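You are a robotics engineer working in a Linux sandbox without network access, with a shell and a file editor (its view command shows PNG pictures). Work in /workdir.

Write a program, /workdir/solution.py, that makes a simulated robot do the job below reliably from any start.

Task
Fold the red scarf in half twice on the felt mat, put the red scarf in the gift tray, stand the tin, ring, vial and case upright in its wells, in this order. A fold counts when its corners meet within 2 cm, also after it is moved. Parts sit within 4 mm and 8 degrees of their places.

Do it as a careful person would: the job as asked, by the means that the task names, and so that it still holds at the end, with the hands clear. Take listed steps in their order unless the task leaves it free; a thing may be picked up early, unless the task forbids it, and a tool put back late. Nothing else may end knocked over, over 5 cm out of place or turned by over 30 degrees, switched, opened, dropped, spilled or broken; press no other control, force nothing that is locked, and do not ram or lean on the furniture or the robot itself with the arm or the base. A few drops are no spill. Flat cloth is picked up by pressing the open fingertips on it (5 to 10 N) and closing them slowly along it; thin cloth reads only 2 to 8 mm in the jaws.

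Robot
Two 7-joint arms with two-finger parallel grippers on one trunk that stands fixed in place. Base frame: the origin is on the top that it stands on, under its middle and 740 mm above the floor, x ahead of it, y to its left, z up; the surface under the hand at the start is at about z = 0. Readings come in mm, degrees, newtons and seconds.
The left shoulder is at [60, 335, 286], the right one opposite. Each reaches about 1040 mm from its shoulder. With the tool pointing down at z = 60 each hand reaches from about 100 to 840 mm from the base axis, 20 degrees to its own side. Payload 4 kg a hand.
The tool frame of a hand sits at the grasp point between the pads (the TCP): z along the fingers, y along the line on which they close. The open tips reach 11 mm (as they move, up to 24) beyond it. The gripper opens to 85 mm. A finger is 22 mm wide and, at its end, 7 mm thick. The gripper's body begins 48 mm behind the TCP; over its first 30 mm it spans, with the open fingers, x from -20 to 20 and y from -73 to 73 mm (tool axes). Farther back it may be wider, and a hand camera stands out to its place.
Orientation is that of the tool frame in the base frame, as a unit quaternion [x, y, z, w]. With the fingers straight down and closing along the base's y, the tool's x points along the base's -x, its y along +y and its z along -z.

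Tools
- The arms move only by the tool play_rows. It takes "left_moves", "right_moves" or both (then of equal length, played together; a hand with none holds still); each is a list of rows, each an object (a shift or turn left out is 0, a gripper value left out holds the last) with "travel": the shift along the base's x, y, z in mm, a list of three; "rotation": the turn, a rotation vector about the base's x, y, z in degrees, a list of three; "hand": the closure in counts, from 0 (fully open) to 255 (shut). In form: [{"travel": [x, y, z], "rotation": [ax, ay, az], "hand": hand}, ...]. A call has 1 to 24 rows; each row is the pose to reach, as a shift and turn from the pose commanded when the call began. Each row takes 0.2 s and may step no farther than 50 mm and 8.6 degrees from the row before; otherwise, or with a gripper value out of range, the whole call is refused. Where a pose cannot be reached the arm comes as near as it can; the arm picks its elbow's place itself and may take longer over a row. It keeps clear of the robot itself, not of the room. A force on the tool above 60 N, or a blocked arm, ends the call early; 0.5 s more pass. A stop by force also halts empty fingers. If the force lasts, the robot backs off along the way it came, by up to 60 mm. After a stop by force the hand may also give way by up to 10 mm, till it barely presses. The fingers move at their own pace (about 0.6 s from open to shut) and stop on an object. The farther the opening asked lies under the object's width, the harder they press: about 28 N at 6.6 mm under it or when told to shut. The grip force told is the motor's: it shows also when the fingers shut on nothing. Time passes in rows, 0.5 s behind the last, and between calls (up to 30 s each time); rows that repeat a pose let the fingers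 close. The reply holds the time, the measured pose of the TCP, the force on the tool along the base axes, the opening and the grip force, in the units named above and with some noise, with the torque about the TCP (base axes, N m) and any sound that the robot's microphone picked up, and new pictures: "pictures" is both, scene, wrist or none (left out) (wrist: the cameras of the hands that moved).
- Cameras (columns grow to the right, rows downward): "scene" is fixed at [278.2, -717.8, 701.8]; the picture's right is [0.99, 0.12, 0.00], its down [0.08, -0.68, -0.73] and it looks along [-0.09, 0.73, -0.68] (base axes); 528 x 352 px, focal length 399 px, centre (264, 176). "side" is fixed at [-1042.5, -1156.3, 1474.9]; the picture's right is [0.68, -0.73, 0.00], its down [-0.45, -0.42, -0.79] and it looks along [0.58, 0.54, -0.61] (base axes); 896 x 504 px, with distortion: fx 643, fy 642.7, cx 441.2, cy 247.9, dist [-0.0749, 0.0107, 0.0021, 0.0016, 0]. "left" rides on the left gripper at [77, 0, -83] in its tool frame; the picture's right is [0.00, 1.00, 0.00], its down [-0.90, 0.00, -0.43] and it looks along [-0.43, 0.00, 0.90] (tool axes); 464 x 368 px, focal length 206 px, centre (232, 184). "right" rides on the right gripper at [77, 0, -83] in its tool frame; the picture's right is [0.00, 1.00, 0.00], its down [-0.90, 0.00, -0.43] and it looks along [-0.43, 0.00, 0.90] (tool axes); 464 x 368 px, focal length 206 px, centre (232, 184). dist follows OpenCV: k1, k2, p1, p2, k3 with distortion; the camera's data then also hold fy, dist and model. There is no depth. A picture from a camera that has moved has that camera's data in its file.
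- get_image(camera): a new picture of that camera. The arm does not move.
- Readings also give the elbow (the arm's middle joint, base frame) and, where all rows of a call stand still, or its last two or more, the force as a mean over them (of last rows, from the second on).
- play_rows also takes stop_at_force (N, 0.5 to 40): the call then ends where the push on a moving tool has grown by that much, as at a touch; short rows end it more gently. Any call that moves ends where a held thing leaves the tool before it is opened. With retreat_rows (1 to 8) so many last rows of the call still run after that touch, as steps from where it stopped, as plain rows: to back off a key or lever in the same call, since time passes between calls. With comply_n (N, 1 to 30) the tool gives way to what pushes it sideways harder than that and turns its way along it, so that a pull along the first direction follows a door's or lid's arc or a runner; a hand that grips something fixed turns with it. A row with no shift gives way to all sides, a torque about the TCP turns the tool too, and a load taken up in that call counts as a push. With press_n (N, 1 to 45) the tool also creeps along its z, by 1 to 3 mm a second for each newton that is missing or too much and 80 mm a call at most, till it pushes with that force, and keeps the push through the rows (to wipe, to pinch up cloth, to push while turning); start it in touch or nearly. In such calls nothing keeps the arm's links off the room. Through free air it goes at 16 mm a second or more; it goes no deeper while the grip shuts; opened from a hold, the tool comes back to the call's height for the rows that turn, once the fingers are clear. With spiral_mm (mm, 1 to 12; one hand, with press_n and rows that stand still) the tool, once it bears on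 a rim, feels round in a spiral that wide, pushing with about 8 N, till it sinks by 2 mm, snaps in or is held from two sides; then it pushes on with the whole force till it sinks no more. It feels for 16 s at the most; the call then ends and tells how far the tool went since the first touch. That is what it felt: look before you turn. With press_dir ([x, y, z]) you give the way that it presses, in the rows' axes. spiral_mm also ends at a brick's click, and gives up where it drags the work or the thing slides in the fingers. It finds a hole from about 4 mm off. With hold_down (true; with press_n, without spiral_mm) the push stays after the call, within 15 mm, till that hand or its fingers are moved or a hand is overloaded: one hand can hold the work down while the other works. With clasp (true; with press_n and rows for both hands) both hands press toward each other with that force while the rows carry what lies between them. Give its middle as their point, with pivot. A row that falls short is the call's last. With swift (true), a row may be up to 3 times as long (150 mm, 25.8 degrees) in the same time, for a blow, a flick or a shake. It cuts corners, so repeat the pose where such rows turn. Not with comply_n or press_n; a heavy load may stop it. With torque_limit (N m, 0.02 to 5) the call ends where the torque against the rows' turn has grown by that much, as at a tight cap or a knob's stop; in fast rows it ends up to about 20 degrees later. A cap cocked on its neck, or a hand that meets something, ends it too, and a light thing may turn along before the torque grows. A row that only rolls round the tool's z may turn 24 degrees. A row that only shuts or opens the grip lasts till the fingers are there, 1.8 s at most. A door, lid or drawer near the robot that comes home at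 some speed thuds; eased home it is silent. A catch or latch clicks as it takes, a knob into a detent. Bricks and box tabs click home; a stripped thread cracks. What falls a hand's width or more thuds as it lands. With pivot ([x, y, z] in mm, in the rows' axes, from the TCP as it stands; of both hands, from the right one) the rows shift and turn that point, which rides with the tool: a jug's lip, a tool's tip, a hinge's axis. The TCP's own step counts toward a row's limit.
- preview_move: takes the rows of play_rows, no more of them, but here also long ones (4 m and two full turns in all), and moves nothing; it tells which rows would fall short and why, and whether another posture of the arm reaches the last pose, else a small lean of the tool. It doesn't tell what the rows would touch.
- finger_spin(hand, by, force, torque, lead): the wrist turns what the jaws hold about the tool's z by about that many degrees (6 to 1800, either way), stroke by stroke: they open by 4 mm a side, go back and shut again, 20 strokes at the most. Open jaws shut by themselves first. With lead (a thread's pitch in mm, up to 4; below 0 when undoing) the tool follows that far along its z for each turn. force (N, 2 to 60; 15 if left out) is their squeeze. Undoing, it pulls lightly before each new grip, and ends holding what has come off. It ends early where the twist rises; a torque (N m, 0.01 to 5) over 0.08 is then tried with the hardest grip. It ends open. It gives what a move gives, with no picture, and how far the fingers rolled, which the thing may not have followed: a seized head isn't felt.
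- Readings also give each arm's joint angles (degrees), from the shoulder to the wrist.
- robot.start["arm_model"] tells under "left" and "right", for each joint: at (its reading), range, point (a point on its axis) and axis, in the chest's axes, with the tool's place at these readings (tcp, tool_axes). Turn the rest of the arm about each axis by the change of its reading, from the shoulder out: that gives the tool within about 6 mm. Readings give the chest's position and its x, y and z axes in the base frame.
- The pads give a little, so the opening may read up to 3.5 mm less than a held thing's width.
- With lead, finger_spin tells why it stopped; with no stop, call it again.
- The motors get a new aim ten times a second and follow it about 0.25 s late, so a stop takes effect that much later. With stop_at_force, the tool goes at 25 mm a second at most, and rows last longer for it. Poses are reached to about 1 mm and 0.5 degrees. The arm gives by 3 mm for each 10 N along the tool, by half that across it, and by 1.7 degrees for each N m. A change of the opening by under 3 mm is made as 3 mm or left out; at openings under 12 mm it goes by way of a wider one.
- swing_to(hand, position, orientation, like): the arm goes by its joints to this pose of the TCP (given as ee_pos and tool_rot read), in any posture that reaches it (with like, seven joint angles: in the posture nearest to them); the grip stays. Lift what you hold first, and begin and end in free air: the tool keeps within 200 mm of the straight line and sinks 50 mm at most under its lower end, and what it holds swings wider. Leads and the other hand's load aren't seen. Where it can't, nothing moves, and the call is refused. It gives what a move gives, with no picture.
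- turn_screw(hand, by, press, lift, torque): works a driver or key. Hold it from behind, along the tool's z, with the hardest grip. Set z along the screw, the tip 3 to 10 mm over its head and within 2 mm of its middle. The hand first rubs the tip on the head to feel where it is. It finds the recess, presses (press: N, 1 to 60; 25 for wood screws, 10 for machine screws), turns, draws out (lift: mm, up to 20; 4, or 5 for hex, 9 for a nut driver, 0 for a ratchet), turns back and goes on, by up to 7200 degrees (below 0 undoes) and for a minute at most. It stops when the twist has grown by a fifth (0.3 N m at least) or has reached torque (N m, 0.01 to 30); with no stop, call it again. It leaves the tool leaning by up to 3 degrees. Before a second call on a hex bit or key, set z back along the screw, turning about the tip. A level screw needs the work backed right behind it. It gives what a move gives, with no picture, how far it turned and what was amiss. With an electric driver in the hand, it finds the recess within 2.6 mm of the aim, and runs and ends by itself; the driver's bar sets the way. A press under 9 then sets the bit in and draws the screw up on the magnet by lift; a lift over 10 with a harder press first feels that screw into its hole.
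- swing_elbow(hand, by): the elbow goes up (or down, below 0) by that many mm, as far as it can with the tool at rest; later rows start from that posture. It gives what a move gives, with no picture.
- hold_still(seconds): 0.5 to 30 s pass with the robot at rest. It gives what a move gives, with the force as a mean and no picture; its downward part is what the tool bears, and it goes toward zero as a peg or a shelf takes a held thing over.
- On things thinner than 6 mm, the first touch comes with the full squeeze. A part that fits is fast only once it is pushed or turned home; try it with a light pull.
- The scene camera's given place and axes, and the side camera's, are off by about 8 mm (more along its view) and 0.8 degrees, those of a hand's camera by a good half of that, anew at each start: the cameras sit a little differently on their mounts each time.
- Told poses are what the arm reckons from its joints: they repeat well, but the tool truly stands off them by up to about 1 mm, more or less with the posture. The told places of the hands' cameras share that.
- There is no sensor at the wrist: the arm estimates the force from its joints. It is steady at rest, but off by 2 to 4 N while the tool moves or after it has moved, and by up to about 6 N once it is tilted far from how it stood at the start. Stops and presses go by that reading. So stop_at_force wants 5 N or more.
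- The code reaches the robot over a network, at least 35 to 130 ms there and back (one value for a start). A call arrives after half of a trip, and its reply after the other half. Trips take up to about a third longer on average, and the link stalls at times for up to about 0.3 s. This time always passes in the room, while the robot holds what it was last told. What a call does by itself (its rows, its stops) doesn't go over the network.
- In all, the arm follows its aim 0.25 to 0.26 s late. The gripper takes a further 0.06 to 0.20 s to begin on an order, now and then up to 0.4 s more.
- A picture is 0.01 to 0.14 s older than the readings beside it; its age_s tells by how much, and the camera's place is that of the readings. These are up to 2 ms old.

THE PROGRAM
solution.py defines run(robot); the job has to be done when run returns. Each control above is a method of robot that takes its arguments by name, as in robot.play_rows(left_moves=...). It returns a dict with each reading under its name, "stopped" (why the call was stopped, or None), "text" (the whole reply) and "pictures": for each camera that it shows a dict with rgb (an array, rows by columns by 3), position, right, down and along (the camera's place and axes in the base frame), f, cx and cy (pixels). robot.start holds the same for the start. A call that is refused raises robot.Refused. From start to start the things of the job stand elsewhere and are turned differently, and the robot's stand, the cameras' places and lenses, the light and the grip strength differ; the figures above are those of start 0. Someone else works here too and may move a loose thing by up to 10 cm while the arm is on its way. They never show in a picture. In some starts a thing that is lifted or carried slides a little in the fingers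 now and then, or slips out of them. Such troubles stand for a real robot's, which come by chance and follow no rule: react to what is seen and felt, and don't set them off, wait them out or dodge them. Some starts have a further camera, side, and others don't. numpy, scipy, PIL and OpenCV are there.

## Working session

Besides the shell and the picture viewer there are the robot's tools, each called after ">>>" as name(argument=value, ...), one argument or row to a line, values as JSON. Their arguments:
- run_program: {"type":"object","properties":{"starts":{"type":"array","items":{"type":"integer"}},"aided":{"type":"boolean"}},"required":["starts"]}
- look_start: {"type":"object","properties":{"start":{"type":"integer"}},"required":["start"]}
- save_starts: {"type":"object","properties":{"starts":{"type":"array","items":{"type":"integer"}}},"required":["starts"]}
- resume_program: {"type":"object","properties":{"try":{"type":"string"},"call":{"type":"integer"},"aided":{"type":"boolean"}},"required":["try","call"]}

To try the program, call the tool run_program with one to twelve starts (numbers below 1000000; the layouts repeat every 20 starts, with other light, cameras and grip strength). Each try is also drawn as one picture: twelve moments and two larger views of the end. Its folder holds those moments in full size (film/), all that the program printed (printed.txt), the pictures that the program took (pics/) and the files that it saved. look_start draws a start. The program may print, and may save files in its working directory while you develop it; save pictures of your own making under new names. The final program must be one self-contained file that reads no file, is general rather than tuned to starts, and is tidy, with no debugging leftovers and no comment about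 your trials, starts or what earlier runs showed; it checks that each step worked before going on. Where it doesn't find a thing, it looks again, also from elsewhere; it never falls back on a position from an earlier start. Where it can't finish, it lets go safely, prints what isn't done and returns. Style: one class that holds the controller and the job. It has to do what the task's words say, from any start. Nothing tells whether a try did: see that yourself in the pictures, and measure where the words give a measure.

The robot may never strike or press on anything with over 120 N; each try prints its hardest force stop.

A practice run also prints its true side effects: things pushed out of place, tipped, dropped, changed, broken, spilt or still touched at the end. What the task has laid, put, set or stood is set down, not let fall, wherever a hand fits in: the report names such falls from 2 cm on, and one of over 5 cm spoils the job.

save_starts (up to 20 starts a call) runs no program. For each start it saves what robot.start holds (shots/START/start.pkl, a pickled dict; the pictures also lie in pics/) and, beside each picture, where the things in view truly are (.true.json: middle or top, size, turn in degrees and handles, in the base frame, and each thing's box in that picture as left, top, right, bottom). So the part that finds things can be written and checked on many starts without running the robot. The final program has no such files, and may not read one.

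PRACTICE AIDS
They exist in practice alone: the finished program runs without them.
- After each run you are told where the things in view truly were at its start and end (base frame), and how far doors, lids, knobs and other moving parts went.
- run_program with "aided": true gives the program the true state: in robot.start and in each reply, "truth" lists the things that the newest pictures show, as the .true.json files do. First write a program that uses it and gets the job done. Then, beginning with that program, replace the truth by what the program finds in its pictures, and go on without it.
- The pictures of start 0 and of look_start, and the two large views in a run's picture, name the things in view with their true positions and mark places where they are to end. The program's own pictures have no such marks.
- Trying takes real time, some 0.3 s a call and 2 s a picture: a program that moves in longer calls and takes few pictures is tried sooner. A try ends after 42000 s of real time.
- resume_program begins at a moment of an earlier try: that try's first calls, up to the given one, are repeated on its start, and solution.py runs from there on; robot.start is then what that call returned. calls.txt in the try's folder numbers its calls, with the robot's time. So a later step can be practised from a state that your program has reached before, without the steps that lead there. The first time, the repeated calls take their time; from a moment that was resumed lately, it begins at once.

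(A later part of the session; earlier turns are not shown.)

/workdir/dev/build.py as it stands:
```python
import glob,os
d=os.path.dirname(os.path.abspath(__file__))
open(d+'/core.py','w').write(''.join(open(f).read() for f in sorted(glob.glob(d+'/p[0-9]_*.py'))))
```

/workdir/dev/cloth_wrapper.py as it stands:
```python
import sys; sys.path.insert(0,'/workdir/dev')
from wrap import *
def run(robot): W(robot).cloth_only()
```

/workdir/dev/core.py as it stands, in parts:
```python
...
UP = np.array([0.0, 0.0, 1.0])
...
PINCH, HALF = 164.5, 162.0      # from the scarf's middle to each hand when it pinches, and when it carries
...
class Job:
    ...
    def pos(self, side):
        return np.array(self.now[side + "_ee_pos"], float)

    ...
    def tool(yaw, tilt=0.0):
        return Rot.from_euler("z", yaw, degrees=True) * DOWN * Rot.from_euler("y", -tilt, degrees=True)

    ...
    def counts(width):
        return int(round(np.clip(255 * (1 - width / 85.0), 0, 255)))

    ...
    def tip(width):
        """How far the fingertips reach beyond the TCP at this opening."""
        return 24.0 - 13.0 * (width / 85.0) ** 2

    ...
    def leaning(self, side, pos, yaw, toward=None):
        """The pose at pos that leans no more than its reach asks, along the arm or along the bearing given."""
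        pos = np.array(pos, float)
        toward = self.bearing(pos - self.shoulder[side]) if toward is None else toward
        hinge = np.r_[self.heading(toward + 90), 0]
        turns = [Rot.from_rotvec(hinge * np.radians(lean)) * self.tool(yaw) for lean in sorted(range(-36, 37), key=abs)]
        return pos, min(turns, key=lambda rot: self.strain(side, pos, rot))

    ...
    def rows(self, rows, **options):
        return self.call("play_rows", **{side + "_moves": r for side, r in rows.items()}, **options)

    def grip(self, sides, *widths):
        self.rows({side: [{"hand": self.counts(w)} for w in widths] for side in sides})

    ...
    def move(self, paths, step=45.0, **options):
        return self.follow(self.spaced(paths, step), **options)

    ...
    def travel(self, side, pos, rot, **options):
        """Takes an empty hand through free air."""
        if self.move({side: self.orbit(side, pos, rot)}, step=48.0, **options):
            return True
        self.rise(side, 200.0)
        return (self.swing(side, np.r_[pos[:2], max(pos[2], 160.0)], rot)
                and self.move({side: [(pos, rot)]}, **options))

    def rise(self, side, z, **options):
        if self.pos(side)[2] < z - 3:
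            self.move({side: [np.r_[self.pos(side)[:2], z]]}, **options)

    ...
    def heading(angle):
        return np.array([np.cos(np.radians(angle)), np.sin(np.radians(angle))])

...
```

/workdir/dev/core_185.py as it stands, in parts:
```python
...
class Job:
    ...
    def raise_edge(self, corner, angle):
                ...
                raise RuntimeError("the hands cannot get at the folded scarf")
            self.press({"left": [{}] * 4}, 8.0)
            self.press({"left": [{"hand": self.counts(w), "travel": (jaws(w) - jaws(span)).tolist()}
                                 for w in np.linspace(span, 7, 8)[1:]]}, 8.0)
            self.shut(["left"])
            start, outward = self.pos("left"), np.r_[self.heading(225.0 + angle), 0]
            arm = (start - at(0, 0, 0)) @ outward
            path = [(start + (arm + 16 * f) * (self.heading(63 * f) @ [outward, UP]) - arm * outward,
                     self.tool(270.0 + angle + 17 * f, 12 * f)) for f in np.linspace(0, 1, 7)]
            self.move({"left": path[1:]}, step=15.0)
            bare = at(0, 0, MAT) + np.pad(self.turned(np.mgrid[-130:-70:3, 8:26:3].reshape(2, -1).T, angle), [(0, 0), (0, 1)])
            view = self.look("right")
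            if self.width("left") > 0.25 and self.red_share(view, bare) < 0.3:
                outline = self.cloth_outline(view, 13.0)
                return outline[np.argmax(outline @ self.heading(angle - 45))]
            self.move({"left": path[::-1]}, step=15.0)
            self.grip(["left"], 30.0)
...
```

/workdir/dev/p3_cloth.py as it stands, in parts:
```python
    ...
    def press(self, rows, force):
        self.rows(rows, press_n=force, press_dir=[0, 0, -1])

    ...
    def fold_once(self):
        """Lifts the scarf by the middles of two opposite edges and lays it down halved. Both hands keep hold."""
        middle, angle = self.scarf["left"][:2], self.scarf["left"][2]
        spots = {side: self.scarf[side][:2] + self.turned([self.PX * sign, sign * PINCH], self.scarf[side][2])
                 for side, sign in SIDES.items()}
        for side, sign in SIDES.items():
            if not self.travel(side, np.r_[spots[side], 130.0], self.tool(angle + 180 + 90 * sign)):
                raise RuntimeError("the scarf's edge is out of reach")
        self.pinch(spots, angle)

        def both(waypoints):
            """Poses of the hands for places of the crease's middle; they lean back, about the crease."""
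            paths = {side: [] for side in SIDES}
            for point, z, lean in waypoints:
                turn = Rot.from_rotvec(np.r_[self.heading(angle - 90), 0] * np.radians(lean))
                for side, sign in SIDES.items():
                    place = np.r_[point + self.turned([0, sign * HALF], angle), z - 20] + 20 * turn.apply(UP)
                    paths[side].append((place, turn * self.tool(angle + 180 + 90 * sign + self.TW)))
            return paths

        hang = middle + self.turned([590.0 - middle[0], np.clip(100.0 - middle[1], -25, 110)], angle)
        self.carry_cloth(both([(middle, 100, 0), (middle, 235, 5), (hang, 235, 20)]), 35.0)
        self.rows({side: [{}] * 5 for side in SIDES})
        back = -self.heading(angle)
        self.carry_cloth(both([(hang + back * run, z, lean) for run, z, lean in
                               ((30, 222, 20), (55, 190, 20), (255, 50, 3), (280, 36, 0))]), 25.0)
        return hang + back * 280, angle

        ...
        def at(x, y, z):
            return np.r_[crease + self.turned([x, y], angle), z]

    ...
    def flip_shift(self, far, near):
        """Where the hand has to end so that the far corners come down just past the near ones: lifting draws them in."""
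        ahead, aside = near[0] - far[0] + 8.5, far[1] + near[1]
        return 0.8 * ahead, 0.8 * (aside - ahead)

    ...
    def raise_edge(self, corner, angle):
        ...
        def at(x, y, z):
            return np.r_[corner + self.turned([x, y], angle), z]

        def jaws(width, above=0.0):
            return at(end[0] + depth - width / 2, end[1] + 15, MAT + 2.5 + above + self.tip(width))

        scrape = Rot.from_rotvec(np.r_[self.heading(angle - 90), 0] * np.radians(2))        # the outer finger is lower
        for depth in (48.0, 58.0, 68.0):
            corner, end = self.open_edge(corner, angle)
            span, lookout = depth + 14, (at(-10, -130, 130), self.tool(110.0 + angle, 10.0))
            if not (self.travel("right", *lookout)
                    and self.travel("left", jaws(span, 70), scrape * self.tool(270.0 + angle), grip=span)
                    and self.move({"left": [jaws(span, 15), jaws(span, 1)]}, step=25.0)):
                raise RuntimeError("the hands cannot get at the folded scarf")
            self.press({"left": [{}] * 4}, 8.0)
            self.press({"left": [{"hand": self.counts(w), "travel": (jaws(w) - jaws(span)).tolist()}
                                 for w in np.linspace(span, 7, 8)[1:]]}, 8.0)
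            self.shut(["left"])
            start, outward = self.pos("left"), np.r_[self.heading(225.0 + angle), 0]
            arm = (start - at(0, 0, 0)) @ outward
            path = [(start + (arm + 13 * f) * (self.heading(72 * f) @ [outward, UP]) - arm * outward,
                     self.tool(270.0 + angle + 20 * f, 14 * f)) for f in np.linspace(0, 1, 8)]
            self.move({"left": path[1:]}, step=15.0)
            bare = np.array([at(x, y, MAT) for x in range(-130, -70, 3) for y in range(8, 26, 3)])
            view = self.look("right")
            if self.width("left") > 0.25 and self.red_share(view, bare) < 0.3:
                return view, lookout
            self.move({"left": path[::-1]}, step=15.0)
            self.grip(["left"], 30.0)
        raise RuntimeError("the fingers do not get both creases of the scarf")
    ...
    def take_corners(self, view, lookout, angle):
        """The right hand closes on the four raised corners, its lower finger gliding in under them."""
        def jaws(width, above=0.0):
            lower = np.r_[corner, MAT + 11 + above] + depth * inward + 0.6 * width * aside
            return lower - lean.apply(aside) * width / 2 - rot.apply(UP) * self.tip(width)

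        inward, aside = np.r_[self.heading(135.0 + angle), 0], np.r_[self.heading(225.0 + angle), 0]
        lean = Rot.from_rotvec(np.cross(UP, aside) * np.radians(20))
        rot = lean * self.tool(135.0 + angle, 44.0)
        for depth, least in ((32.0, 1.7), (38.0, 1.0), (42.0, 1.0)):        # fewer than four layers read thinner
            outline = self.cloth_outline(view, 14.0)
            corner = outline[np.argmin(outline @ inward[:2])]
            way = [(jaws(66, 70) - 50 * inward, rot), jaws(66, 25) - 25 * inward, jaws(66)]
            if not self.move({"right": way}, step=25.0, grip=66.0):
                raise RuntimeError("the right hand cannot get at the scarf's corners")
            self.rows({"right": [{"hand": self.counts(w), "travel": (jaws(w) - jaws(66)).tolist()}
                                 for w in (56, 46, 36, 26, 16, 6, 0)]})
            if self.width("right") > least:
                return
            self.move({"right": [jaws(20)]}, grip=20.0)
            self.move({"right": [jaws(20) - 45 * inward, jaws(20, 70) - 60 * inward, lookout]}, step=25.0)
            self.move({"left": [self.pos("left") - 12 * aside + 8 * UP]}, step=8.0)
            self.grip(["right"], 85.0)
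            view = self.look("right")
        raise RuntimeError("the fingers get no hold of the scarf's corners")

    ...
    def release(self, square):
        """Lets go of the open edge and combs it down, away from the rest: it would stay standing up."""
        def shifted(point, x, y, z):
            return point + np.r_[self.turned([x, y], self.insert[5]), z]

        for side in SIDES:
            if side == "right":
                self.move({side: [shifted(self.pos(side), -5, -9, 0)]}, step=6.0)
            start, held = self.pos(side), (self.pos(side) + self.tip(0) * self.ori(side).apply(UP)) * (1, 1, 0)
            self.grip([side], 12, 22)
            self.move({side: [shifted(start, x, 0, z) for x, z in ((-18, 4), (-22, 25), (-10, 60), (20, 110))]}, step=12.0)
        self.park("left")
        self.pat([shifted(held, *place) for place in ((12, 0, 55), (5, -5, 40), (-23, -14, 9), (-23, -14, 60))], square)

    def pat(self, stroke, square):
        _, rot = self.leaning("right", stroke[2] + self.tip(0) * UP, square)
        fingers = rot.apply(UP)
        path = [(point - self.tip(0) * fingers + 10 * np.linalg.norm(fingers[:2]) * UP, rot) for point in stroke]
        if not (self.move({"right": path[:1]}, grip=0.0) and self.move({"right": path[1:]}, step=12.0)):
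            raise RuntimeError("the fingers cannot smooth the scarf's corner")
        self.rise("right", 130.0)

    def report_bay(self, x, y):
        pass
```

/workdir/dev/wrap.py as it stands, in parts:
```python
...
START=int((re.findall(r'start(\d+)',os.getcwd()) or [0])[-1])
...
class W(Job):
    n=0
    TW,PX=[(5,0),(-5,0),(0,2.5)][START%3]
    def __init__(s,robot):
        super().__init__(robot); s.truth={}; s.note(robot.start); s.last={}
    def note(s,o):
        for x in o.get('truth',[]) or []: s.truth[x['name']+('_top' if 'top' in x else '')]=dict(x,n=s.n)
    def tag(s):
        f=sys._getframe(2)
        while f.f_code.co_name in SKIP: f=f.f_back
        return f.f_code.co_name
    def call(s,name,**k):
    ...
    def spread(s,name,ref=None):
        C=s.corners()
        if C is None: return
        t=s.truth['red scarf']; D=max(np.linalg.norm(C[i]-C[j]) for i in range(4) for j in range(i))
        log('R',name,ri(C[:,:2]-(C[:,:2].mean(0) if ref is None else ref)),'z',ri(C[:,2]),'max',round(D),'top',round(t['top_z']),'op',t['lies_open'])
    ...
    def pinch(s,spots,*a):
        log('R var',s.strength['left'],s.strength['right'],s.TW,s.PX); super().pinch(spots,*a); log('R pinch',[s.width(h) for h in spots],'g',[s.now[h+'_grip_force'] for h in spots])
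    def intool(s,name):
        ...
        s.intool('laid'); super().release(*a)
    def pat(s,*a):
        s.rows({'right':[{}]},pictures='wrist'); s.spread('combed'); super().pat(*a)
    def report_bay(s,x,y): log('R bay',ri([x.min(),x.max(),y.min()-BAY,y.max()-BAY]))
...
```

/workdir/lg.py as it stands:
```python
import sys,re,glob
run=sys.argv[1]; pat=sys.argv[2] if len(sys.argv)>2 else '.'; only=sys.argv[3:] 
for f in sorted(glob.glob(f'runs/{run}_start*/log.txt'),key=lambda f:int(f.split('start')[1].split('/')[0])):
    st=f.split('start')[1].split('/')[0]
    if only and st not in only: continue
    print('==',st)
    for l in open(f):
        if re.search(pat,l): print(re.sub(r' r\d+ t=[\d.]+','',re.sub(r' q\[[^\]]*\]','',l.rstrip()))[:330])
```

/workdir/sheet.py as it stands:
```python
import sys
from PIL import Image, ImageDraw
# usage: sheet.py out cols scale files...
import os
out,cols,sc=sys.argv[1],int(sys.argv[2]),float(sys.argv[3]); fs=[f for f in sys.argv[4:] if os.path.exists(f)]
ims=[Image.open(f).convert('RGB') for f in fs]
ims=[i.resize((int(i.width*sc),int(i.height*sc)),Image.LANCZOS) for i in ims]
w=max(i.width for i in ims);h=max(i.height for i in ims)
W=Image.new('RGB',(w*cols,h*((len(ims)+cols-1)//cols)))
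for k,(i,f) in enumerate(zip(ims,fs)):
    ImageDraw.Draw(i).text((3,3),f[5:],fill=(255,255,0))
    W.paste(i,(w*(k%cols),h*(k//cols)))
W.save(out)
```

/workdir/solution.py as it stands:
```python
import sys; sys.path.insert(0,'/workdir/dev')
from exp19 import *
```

>>> resume_program(
  try="200_start115",
  call=75,
  aided=true,
)

```text
start 115: the program ran to its end; ended at 175 s after 8 calls; force stops 0; side effects: none; picture: runs/201_start115/film.png
truly, at the start (base frame, mm): red scarf middle [350.0, 3.0, 3.0], its own corners [[170.0, 183.0, 3.0], [170.0, -177.0, 3.0], [530.0, -177.0, 3.0], [530.0, 183.0, 3.0]], 100% lying open; felt mat top [410.0, 23.0, 3.0], turned 90.0 degrees; gift tray top [242.0, -388.0, 4.0], turned 90.0 degrees; hair pin tin middle [44.0, -629.0, 13.0], turned 74.0 degrees; wooden scarf ring middle [260.0, -647.0, 13.0], turned -21.0 degrees; glitter vial middle [366.0, -710.0, 21.0], turned 144.0 degrees; brooch case middle [429.0, -690.0, 15.0], turned -3.0 degrees; bare hair stick middle [182.0, -797.0, 22.0], turned -90.0 degrees; bare hair stick middle [182.0, -835.0, 22.0], turned -90.0 degrees; bare hair stick middle [182.0, -873.0, 22.0], turned -90.0 degrees; stick rest middle [160.0, -835.0, 11.0], turned -90.0 degrees; pearl bead middle [210.0, -980.0, 11.0], turned -90.0 degrees; pearl bead middle [160.0, -980.0, 11.0], turned -90.0 degrees; spacer bead middle [110.0, -980.0, 8.0], turned -90.0 degrees; bead tray middle [160.0, -1080.0, 5.0], turned -90.0 degrees; gift tray middle [242.0, -428.0, 15.0], turned -90.0 degrees
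truly, at the end (base frame, mm): red scarf middle [248.0, -395.0, 11.0], its own corners [[191.0, -485.0, 9.0], [188.0, -474.0, 7.0], [181.0, -481.0, 10.0], [192.0, -478.0, 9.0]], 21% lying open; felt mat top [410.0, 23.0, 3.0], turned 90.0 degrees; gift tray top [242.0, -387.0, 4.0], turned 90.0 degrees; hair pin tin middle [44.0, -629.0, 13.0], turned 74.0 degrees; wooden scarf ring middle [260.0, -647.0, 13.0], turned -21.0 degrees; glitter vial middle [366.0, -710.0, 21.0], turned 144.0 degrees; brooch case middle [429.0, -690.0, 15.0], turned -3.0 degrees; gift tray middle [242.0, -427.0, 15.0], turned -90.0 degrees; small wicker basket middle [490.0, -453.0, 20.0], turned -93.0 degrees; folded teal t-shirt middle [295.0, 418.0, 31.0], turned -89.0 degrees; bare hair stick middle [182.0, -797.0, 22.0], turned -90.0 degrees; folded teal t-shirt middle [305.0, 422.0, 10.0], turned -91.0 degrees; bare hair stick middle [182.0, -835.0, 22.0], turned -90.0 degrees; stick rest middle [160.0, -835.0, 11.0], turned -90.0 degrees; bare hair stick middle [182.0, -873.0, 22.0], turned -90.0 degrees; teal t-shirt middle [598.0, 502.0, 40.0], its own corners (two of the hem, then the upper outer ends) [[519.0, 497.0, 9.0], [591.0, 506.0, 9.0], [647.0, 403.0, 9.0], [543.0, 579.0, 9.0]], the middle of its top edge [682.0, 479.0, 13.0], 20% lying open
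```

>>> resume_program(
  try="200_start100",
  call=76,
  aided=true,
)

```text
start 100: the program ran to its end; ended at 182 s after 8 calls; force stops 0; side effects: none; picture: runs/202_start100/film.png
truly, at the start (base frame, mm): red scarf middle [400.0, 353.0, 3.0], its own corners [[220.0, 533.0, 3.0], [220.0, 173.0, 3.0], [580.0, 173.0, 3.0], [580.0, 533.0, 3.0]], 100% lying open; felt mat top [460.0, 373.0, 3.0], turned 90.0 degrees; gift tray top [292.0, -37.0, 4.0], turned 90.0 degrees; hair pin tin middle [81.0, -224.0, 13.0], turned -163.0 degrees; wooden scarf ring middle [187.0, -309.0, 13.0], turned 4.0 degrees; glitter vial middle [101.0, -143.0, 21.0], turned -26.0 degrees; brooch case middle [392.0, -306.0, 15.0], turned -133.0 degrees; small wicker basket middle [504.0, -78.0, 20.0], turned -91.0 degrees; gift tray middle [292.0, -77.0, 15.0], turned -90.0 degrees
truly, at the end (base frame, mm): red scarf middle [286.0, -46.0, 11.0], its own corners [[217.0, -125.0, 6.0], [214.0, -127.0, 4.0], [213.0, -129.0, 5.0], [211.0, -120.0, 6.0]], 20% lying open; felt mat top [460.0, 373.0, 3.0], turned 90.0 degrees; gift tray top [292.0, -37.0, 4.0], turned 90.0 degrees; hair pin tin middle [81.0, -224.0, 13.0], turned -163.0 degrees; wooden scarf ring middle [187.0, -309.0, 13.0], turned 4.0 degrees; glitter vial middle [101.0, -143.0, 21.0], turned -26.0 degrees; brooch case middle [392.0, -306.0, 15.0], turned -133.0 degrees; gift tray middle [292.0, -77.0, 15.0], turned -90.0 degrees; small wicker basket middle [505.0, -70.0, 20.0], turned -92.0 degrees; bare hair stick middle [232.0, -446.0, 22.0], turned -90.0 degrees; folded teal t-shirt middle [345.0, 768.0, 31.0], turned -89.0 degrees; bare hair stick middle [232.0, -484.0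, 22.0], turned -90.0 degrees; stick rest middle [210.0, -485.0, 11.0], turned -90.0 degrees; folded teal t-shirt middle [355.0, 772.0, 10.0], turned -91.0 degrees; bare hair stick middle [232.0, -522.0, 22.0], turned -90.0 degrees
```

>>> resume_program(
  try="200_start104",
  call=75,
  aided=true,
)

```text
start 104: the program ran to its end; ended at 174 s after 8 calls; force stops 0; side effects: none; picture: runs/203_start104/film.png
truly, at the start (base frame, mm): red scarf middle [400.0, 53.0, 3.0], its own corners [[220.0, 233.0, 3.0], [220.0, -127.0, 3.0], [580.0, -127.0, 3.0], [580.0, 233.0, 3.0]], 100% lying open; felt mat top [460.0, 73.0, 3.0], turned 90.0 degrees; gift tray top [292.0, -337.0, 4.0], turned 90.0 degrees; hair pin tin middle [566.0, -609.0, 13.0], turned 148.0 degrees; wooden scarf ring middle [144.0, -638.0, 13.0], turned 179.0 degrees; glitter vial middle [202.0, -559.0, 21.0], turned -104.0 degrees; brooch case middle [487.0, -625.0, 15.0], turned 161.0 degrees; bare hair stick middle [232.0, -784.0, 22.0], turned -90.0 degrees; bare hair stick middle [232.0, -746.0, 22.0], turned -90.0 degrees; bare hair stick middle [232.0, -822.0, 22.0], turned -90.0 degrees; stick rest middle [210.0, -785.0, 11.0], turned -90.0 degrees; pearl bead middle [210.0, -930.0, 11.0], turned -90.0 degrees; pearl bead middle [260.0, -930.0, 11.0], turned -90.0 degrees; spacer bead middle [160.0, -930.0, 8.0], turned -90.0 degrees; bead tray middle [210.0, -1030.0, 5.0], turned -90.0 degrees; small wicker basket middle [498.0, -390.0, 20.0], turned -91.0 degrees
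truly, at the end (base frame, mm): red scarf middle [284.0, -341.0, 13.0], its own corners [[207.0, -423.0, 13.0], [208.0, -417.0, 7.0], [206.0, -423.0, 10.0], [207.0, -414.0, 11.0]], 19% lying open; felt mat top [460.0, 73.0, 3.0], turned 90.0 degrees; gift tray top [292.0, -337.0, 4.0], turned 90.0 degrees; hair pin tin middle [566.0, -609.0, 13.0], turned 148.0 degrees; wooden scarf ring middle [144.0, -638.0, 13.0], turned 179.0 degrees; glitter vial middle [202.0, -559.0, 21.0], turned -104.0 degrees; brooch case middle [487.0, -625.0, 15.0], turned 161.0 degrees; gift tray middle [292.0, -377.0, 15.0], turned -90.0 degrees; small wicker basket middle [498.0, -390.0, 20.0], turned -91.0 degrees; folded teal t-shirt middle [345.0, 468.0, 31.0], turned -89.0 degrees; bare hair stick middle [232.0, -746.0, 22.0], turned -90.0 degrees; folded teal t-shirt middle [355.0, 472.0, 10.0], turned -91.0 degrees; bare hair stick middle [232.0, -784.0, 22.0], turned -90.0 degrees; stick rest middle [210.0, -785.0, 11.0], turned -90.0 degrees; bare hair stick middle [232.0, -822.0, 22.0], turned -90.0 degrees
```

```bash
cd /workdir && for r in 201 202 203; do python3 lg.py $r '^R'; done; python3 sheet.py /tmp/s.png 3 1.4 runs/20[123]_start*/v*_run_right.png
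```

```text
== 115
R held [-50,-59] f [0.0,0.3,-0.9]
R start [[-17,-28,36],[-15,-21,18],[-17,-27,29],[-14,-22,26]] max 19 mid [1,-5] top 36.0 F [1,0,1]
R f [0.0,0.3,-1.0]
R down z7.6 [[-2,-31,31],[-16,-20,9],[-22,-28,15],[-19,-23,14]] max 28 mid [0,-6] top 34.0 F [1,0,1]
R open z7.3 [[7,-38,7],[-3,-26,8],[-9,-33,10],[2,-30,9]] max 17 mid [8,-6] top 33.0 F [2,1,2]
R after [[0,-37,9],[-3,-26,7],[-10,-33,10],[1,-30,9]] max 12 mid [7,-6] top 33.0 F [1,1,0]
== 100
R held [-50,-62] f [0.1,0.1,-1.0]
R start [[-10,-30,26],[-29,-27,5],[-30,-28,6],[-31,-18,7]] max 31 mid [-4,-8] top 41.0 F [-2,-1,0]
R f [0.0,0.0,-1.0]
R down z5.5 [[-11,-33,13],[-29,-27,4],[-30,-28,5],[-32,-18,6]] max 27 mid [-4,-9] top 40.0 F [-2,0,3]
R open z6.8 [[-26,-27,6],[-28,-28,4],[-28,-29,5],[-32,-21,5]] max 9 mid [-6,-10] top 38.0 F [0,-1,1]
R after [[-25,-26,6],[-28,-28,4],[-29,-30,5],[-31,-21,6]] max 9 mid [-6,-9] top 38.0 F [0,-1,0]
== 104
R held [-50,-59] f [-0.1,0.1,-1.0]
R start [[-19,-26,44],[-36,-18,16],[-36,-25,25],[-34,-16,33]] max 34 mid [-9,-3] top 44.0 F [0,1,0]
R f [0.0,0.3,-0.9]
R down z7.6 [[-16,-29,41],[-37,-18,14],[-34,-26,25],[-31,-18,33]] max 36 mid [-9,-3] top 43.0 F [2,1,2]
R open z6.9 [[-35,-25,5],[-34,-20,4],[-36,-25,4],[-35,-16,5]] max 9 mid [-7,-3] top 42.0 F [1,2,1]
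R after [[-35,-26,13],[-34,-20,7],[-36,-26,10],[-35,-17,11]] max 9 mid [-7,-3] top 42.0 F [0,2,0]
```

View /tmp/s.png

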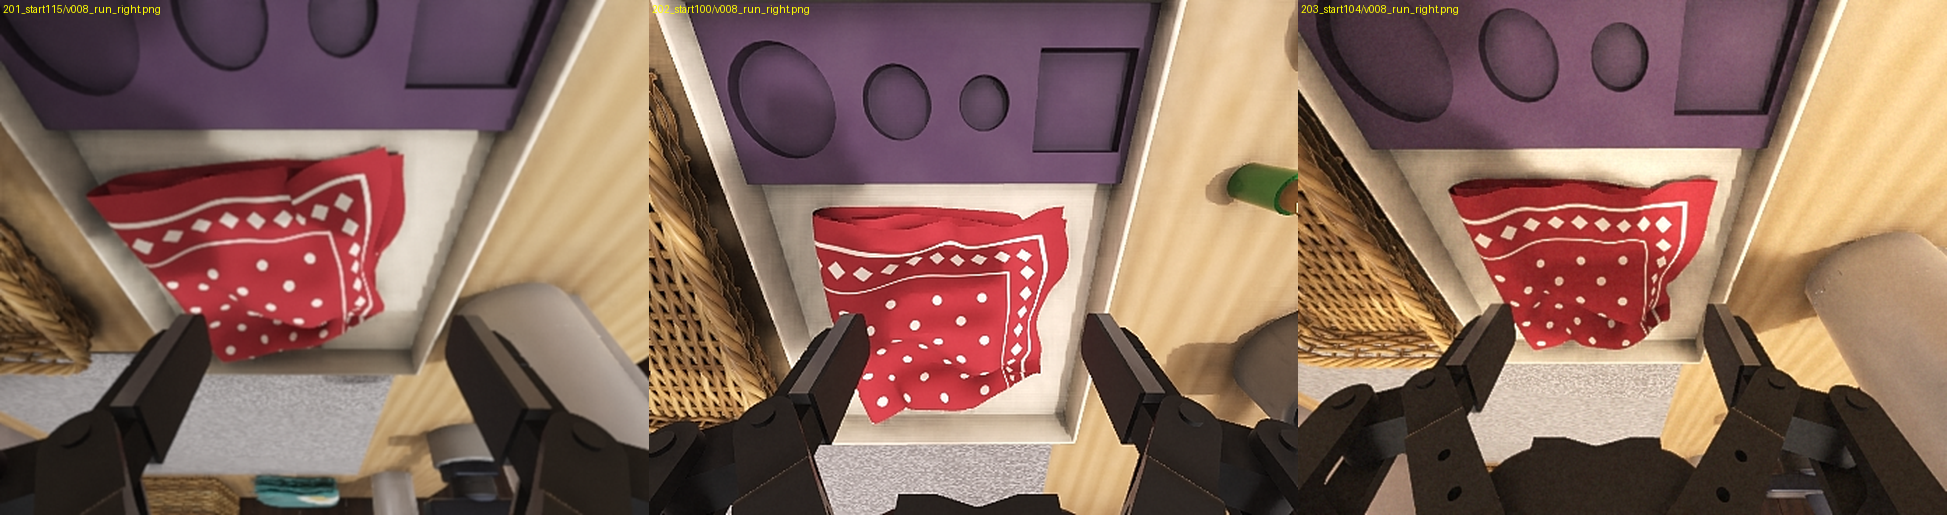

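```bash
cd /workdir && python3 lg.py 200 'top|force' 85 | grep -i -B0 "stop" | cut -c1-330; python3 lg.py 200 'raise_edge|open_edge' 85 | cut -c1-200 | sed -n 5,22p
python3 - <<'EOF'
p=open('dev/p3_cloth.py').read()
p=p.replace(" + self.TW)))",")))").replace("[self.PX * sign, sign * PINCH]","[-1.0 * (sign > 0), sign * PINCH]")
p=p.replace("(arm + 13 * f) * (self.heading(72 * f)","(arm + 13 * f) * (self.heading(65 * f)").replace("self.tool(270.0 + angle + 20 * f, 14 * f)) for f in np.linspace(0, 1, 8)]","self.tool(270.0 + angle + 17 * f, 12 * f)) for f in np.linspace(0, 1, 7)]")
p=p.replace("span, lookout = depth + 14, (at(-10, -130, 130), self.tool(110.0 + angle, 10.0))","span, lookout = depth + 14, self.leaning(\"right\", at(40, -30, 180), 110.0 + angle)")
p=p.replace('if not (self.travel("right", *lookout)','if not (self.travel("right", *lookout, grip=0.0)')
p=p.replace('''            self.move({"left": [self.pos("left") - 12 * aside + 8 * UP]}, step=8.0)
            self.grip(["right"], 85.0)
''','''            self.move({"left": [self.pos("left") - 12 * aside + 8 * UP]}, step=8.0)
            self.grip(["right"], 0.0)
''')
p=p.replace("((32.0, 1.7), (38.0, 1.0), (42.0, 1.0))","((34.0, 1.7), (40.0, 1.0), (44.0, 1.0))")
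p=p.replace("return 0.8 * ahead, 0.8 * (aside - ahead)","return 0.8 * ahead, 0.8 * (aside - ahead) + 4")
i=p.index('        self.pat([shifted'); j=p.index('    def report_bay')
p=p[:i]+'''        self.smooth(shifted(held, 8, -3, 10), square)

    def smooth(self, point, square):
        """Sets the shut fingertips down by the open corner and parts them: that flattens it and drags nothing."""
        _, rot = self.leaning("right", point + self.tip(0) * UP, square, toward=square)
        fingers, ahead = rot.apply(UP), np.r_[self.heading(square - 90), 0]
        down = point - self.tip(0) * fingers + 10 * np.linalg.norm(fingers[:2]) * UP
        if not (self.move({"right": [(down + 12 * ahead + 45 * UP, rot)]}, grip=0.0)
                and self.move({"right": [down + 5 * ahead + 20 * UP, down]}, step=8.0)):
            raise RuntimeError("the fingers cannot smooth the scarf's corner")
        self.press({"right": [{}] * 4}, 4.0)
        self.press({"right": [{"hand": self.counts(w), "travel": (fingers * (self.tip(0) - self.tip(w))).tolist()}
                              for w in np.linspace(0, 70, 7)[1:]]}, 4.0)
        self.move({"right": [self.pos("right") + 50 * UP]}, step=12.0)
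        self.rise("right", 130.0)

'''+p[j:]
open('dev/p3_cloth.py','w').write(p)
w=open('dev/wrap.py').read()
w=w.replace("    TW,PX=[(5,0),(-5,0),(0,2.5)][START%3]\n","").replace(",s.TW,s.PX)",")")
w=w.replace("    def pat(s,*a):\n        s.rows({'right':[{}]},pictures='wrist'); s.spread('combed'); super().pat(*a)","    def smooth(s,*a):\n        s.spread('combed'); super().smooth(*a)")
open('dev/wrap.py','w').write(w)
EOF
python3 dev/build.py; cp dev/cloth_wrapper.py solution.py
```

```text
[91 release ] l[237.2,15.3,67.2] F[-1,2,-1] w17.7 g0 S[[245,-74,56],[245,-76,48],[245,-84,51],[244,-65,58]] top60 op0.15 stops so far: 1, the hardest at 63 N stopped in row 10 (left hand): the force on the tool passed its limit at 63 N (the readings are from after the stop) (hand on the other arm); the commanded pose is now the 
[92 release ] r[238.1,-64.5,64.8] F[-1,-2,-3] w2.1 g42 S[[240,-84,55],[241,-85,47],[240,-93,51],[240,-74,57]] top60 op0.16 stops so far: 1, the hardest at 63 N
[93 release ] r[238.1,-64.5,64.7] F[-1,-2,-3] w22.1 g0 S[[209,-82,18],[211,-81,12],[209,-90,13],[214,-74,16]] top46 op0.17 stops so far: 1, the hardest at 63 N
[94 release ] r[258.2,-64.7,175.2] F[2,0,-1] w22.1 g0 stops so far: 1, the hardest at 63 N
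[95 park ] l[350.1,551.0,360.0] F[0,-1,1] w84.9 g0 stops so far: 1, the hardest at 63 N
[96 pat ] r[258.0,-64.6,174.9] F[2,0,-1] w22.1 g0 stops so far: 1, the hardest at 63 N
--
[97 pat ] r[255.1,-61.0,78.8] F[0,0,-1] w0.0 g33 stops so far: 1, the hardest at 63 N
[98 pat ] r[220.2,-74.1,84.4] F[0,1,0] w0.0 g33 S[[207,-82,16],[210,-80,11],[208,-89,11],[213,-74,15]] top46 op0.17 stops so far: 1, the hardest at 63 N
[99 pat ] r[220.2,-74.0,129.7] F[0,0,-1] w0.0 g33 stops so far: 1, the hardest at 63 N
[100 stow_scarf ] r[292.5,-35.4,220.6] F[-1,1,-2] w85.1 g0 stops so far: 1, the hardest at 63 N
[101 stow_scarf ] r[292.3,-35.5,220.5] F[-1,1,-2] w85.1 g0 stops so far: 1, the hardest at 63 N
[57 raise_edge ] r[462.7,5.6,130.2] F[-2,0,-1] w85.1 g0
[58 raise_edge ] l[317.5,154.6,94.4] F[0,0,0] w61.6 g0
[59 raise_edge ] l[317.8,154.6,23.8] F[1,-1,0] w61.6 g0 S[[467,136,4],[470,158,3],[472,151,4],[466,145,4]] top24 op0.26
[60 raise_edge ] l[318.0,154.7,22.6] F[1,1,8] w62.1 g1 S[[467,136,4],[470,158,3],[472,151,4],[466,145,4]] top25 op0.26
[61 raise_edge ] l[345.4,154.4,28.7] F[-3,2,12] w6.4 g0 S[[463,133,6],[470,158,3],[471,151,4],[464,144,6]] top31 op0.23
[63 raise_edge ] l[378.9,188.6,109.9] F[-1,2,2] w2.1 g37 S[[435,147,4],[470,158,3],[471,151,4],[441,153,4]] top107 op0.22
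[64 raise_edge ] r[462.5,5.8,130.3] F[-2,-1,0] w85.1 g0
[65 raise_edge ] l[345.6,154.4,28.9] F[-1,2,3] w2.1 g38 S[[454,123,5],[470,157,3],[471,151,4],[454,136,5]] top31 op0.23
[66 raise_edge ] l[345.4,154.5,28.9] F[-1,0,2] w29.9 g0 S[[470,132,4],[470,158,3],[473,152,3],[462,141,4]] top31 op0.23
[67 open_edge ] l[345.5,154.2,130.2] F[0,0,1] w29.9 g0 S[[470,132,3],[470,158,3],[473,152,3],[462,141,4]] top31 op0.23
[68 open_edge ] l[341.1,395.9,200.3] F[1,-1,0] w29.9 g0
[71 raise_edge ] r[463.2,1.8,130.4] F[-2,-1,-2] w85.1 g0
[72 raise_edge ] l[360.4,149.8,90.7] F[-1,0,2] w71.5 g0
[73 raise_edge ] l[360.2,148.6,21.5] F[0,-1,1] w71.5 g0
[74 raise_edge ] l[360.1,148.4,19.6] F[-1,1,8] w72.5 g3 S[[469,132,3],[470,158,3],[473,152,3],[461,140,3]] top31 op0.23
[75 raise_edge ] l[391.6,147.6,28.5] F[-3,0,7] w7.6 g0 S[[464,128,5],[472,159,3],[475,153,4],[462,144,3]] top35 op0.19
[81 raise_edge ] l[411.9,168.8,90.0] F[-2,1,2] w2.8 g15 S[[460,137,20],[468,156,3],[463,146,8],[451,146,25]] top89 op0.17
[82 raise_edge ] r[463.0,2.3,130.5] F[-1,-1,-2] w85.1 g0 S[[460,137,19],[468,156,3],[463,146,8],[451,145,24]] top88 op0.17
```

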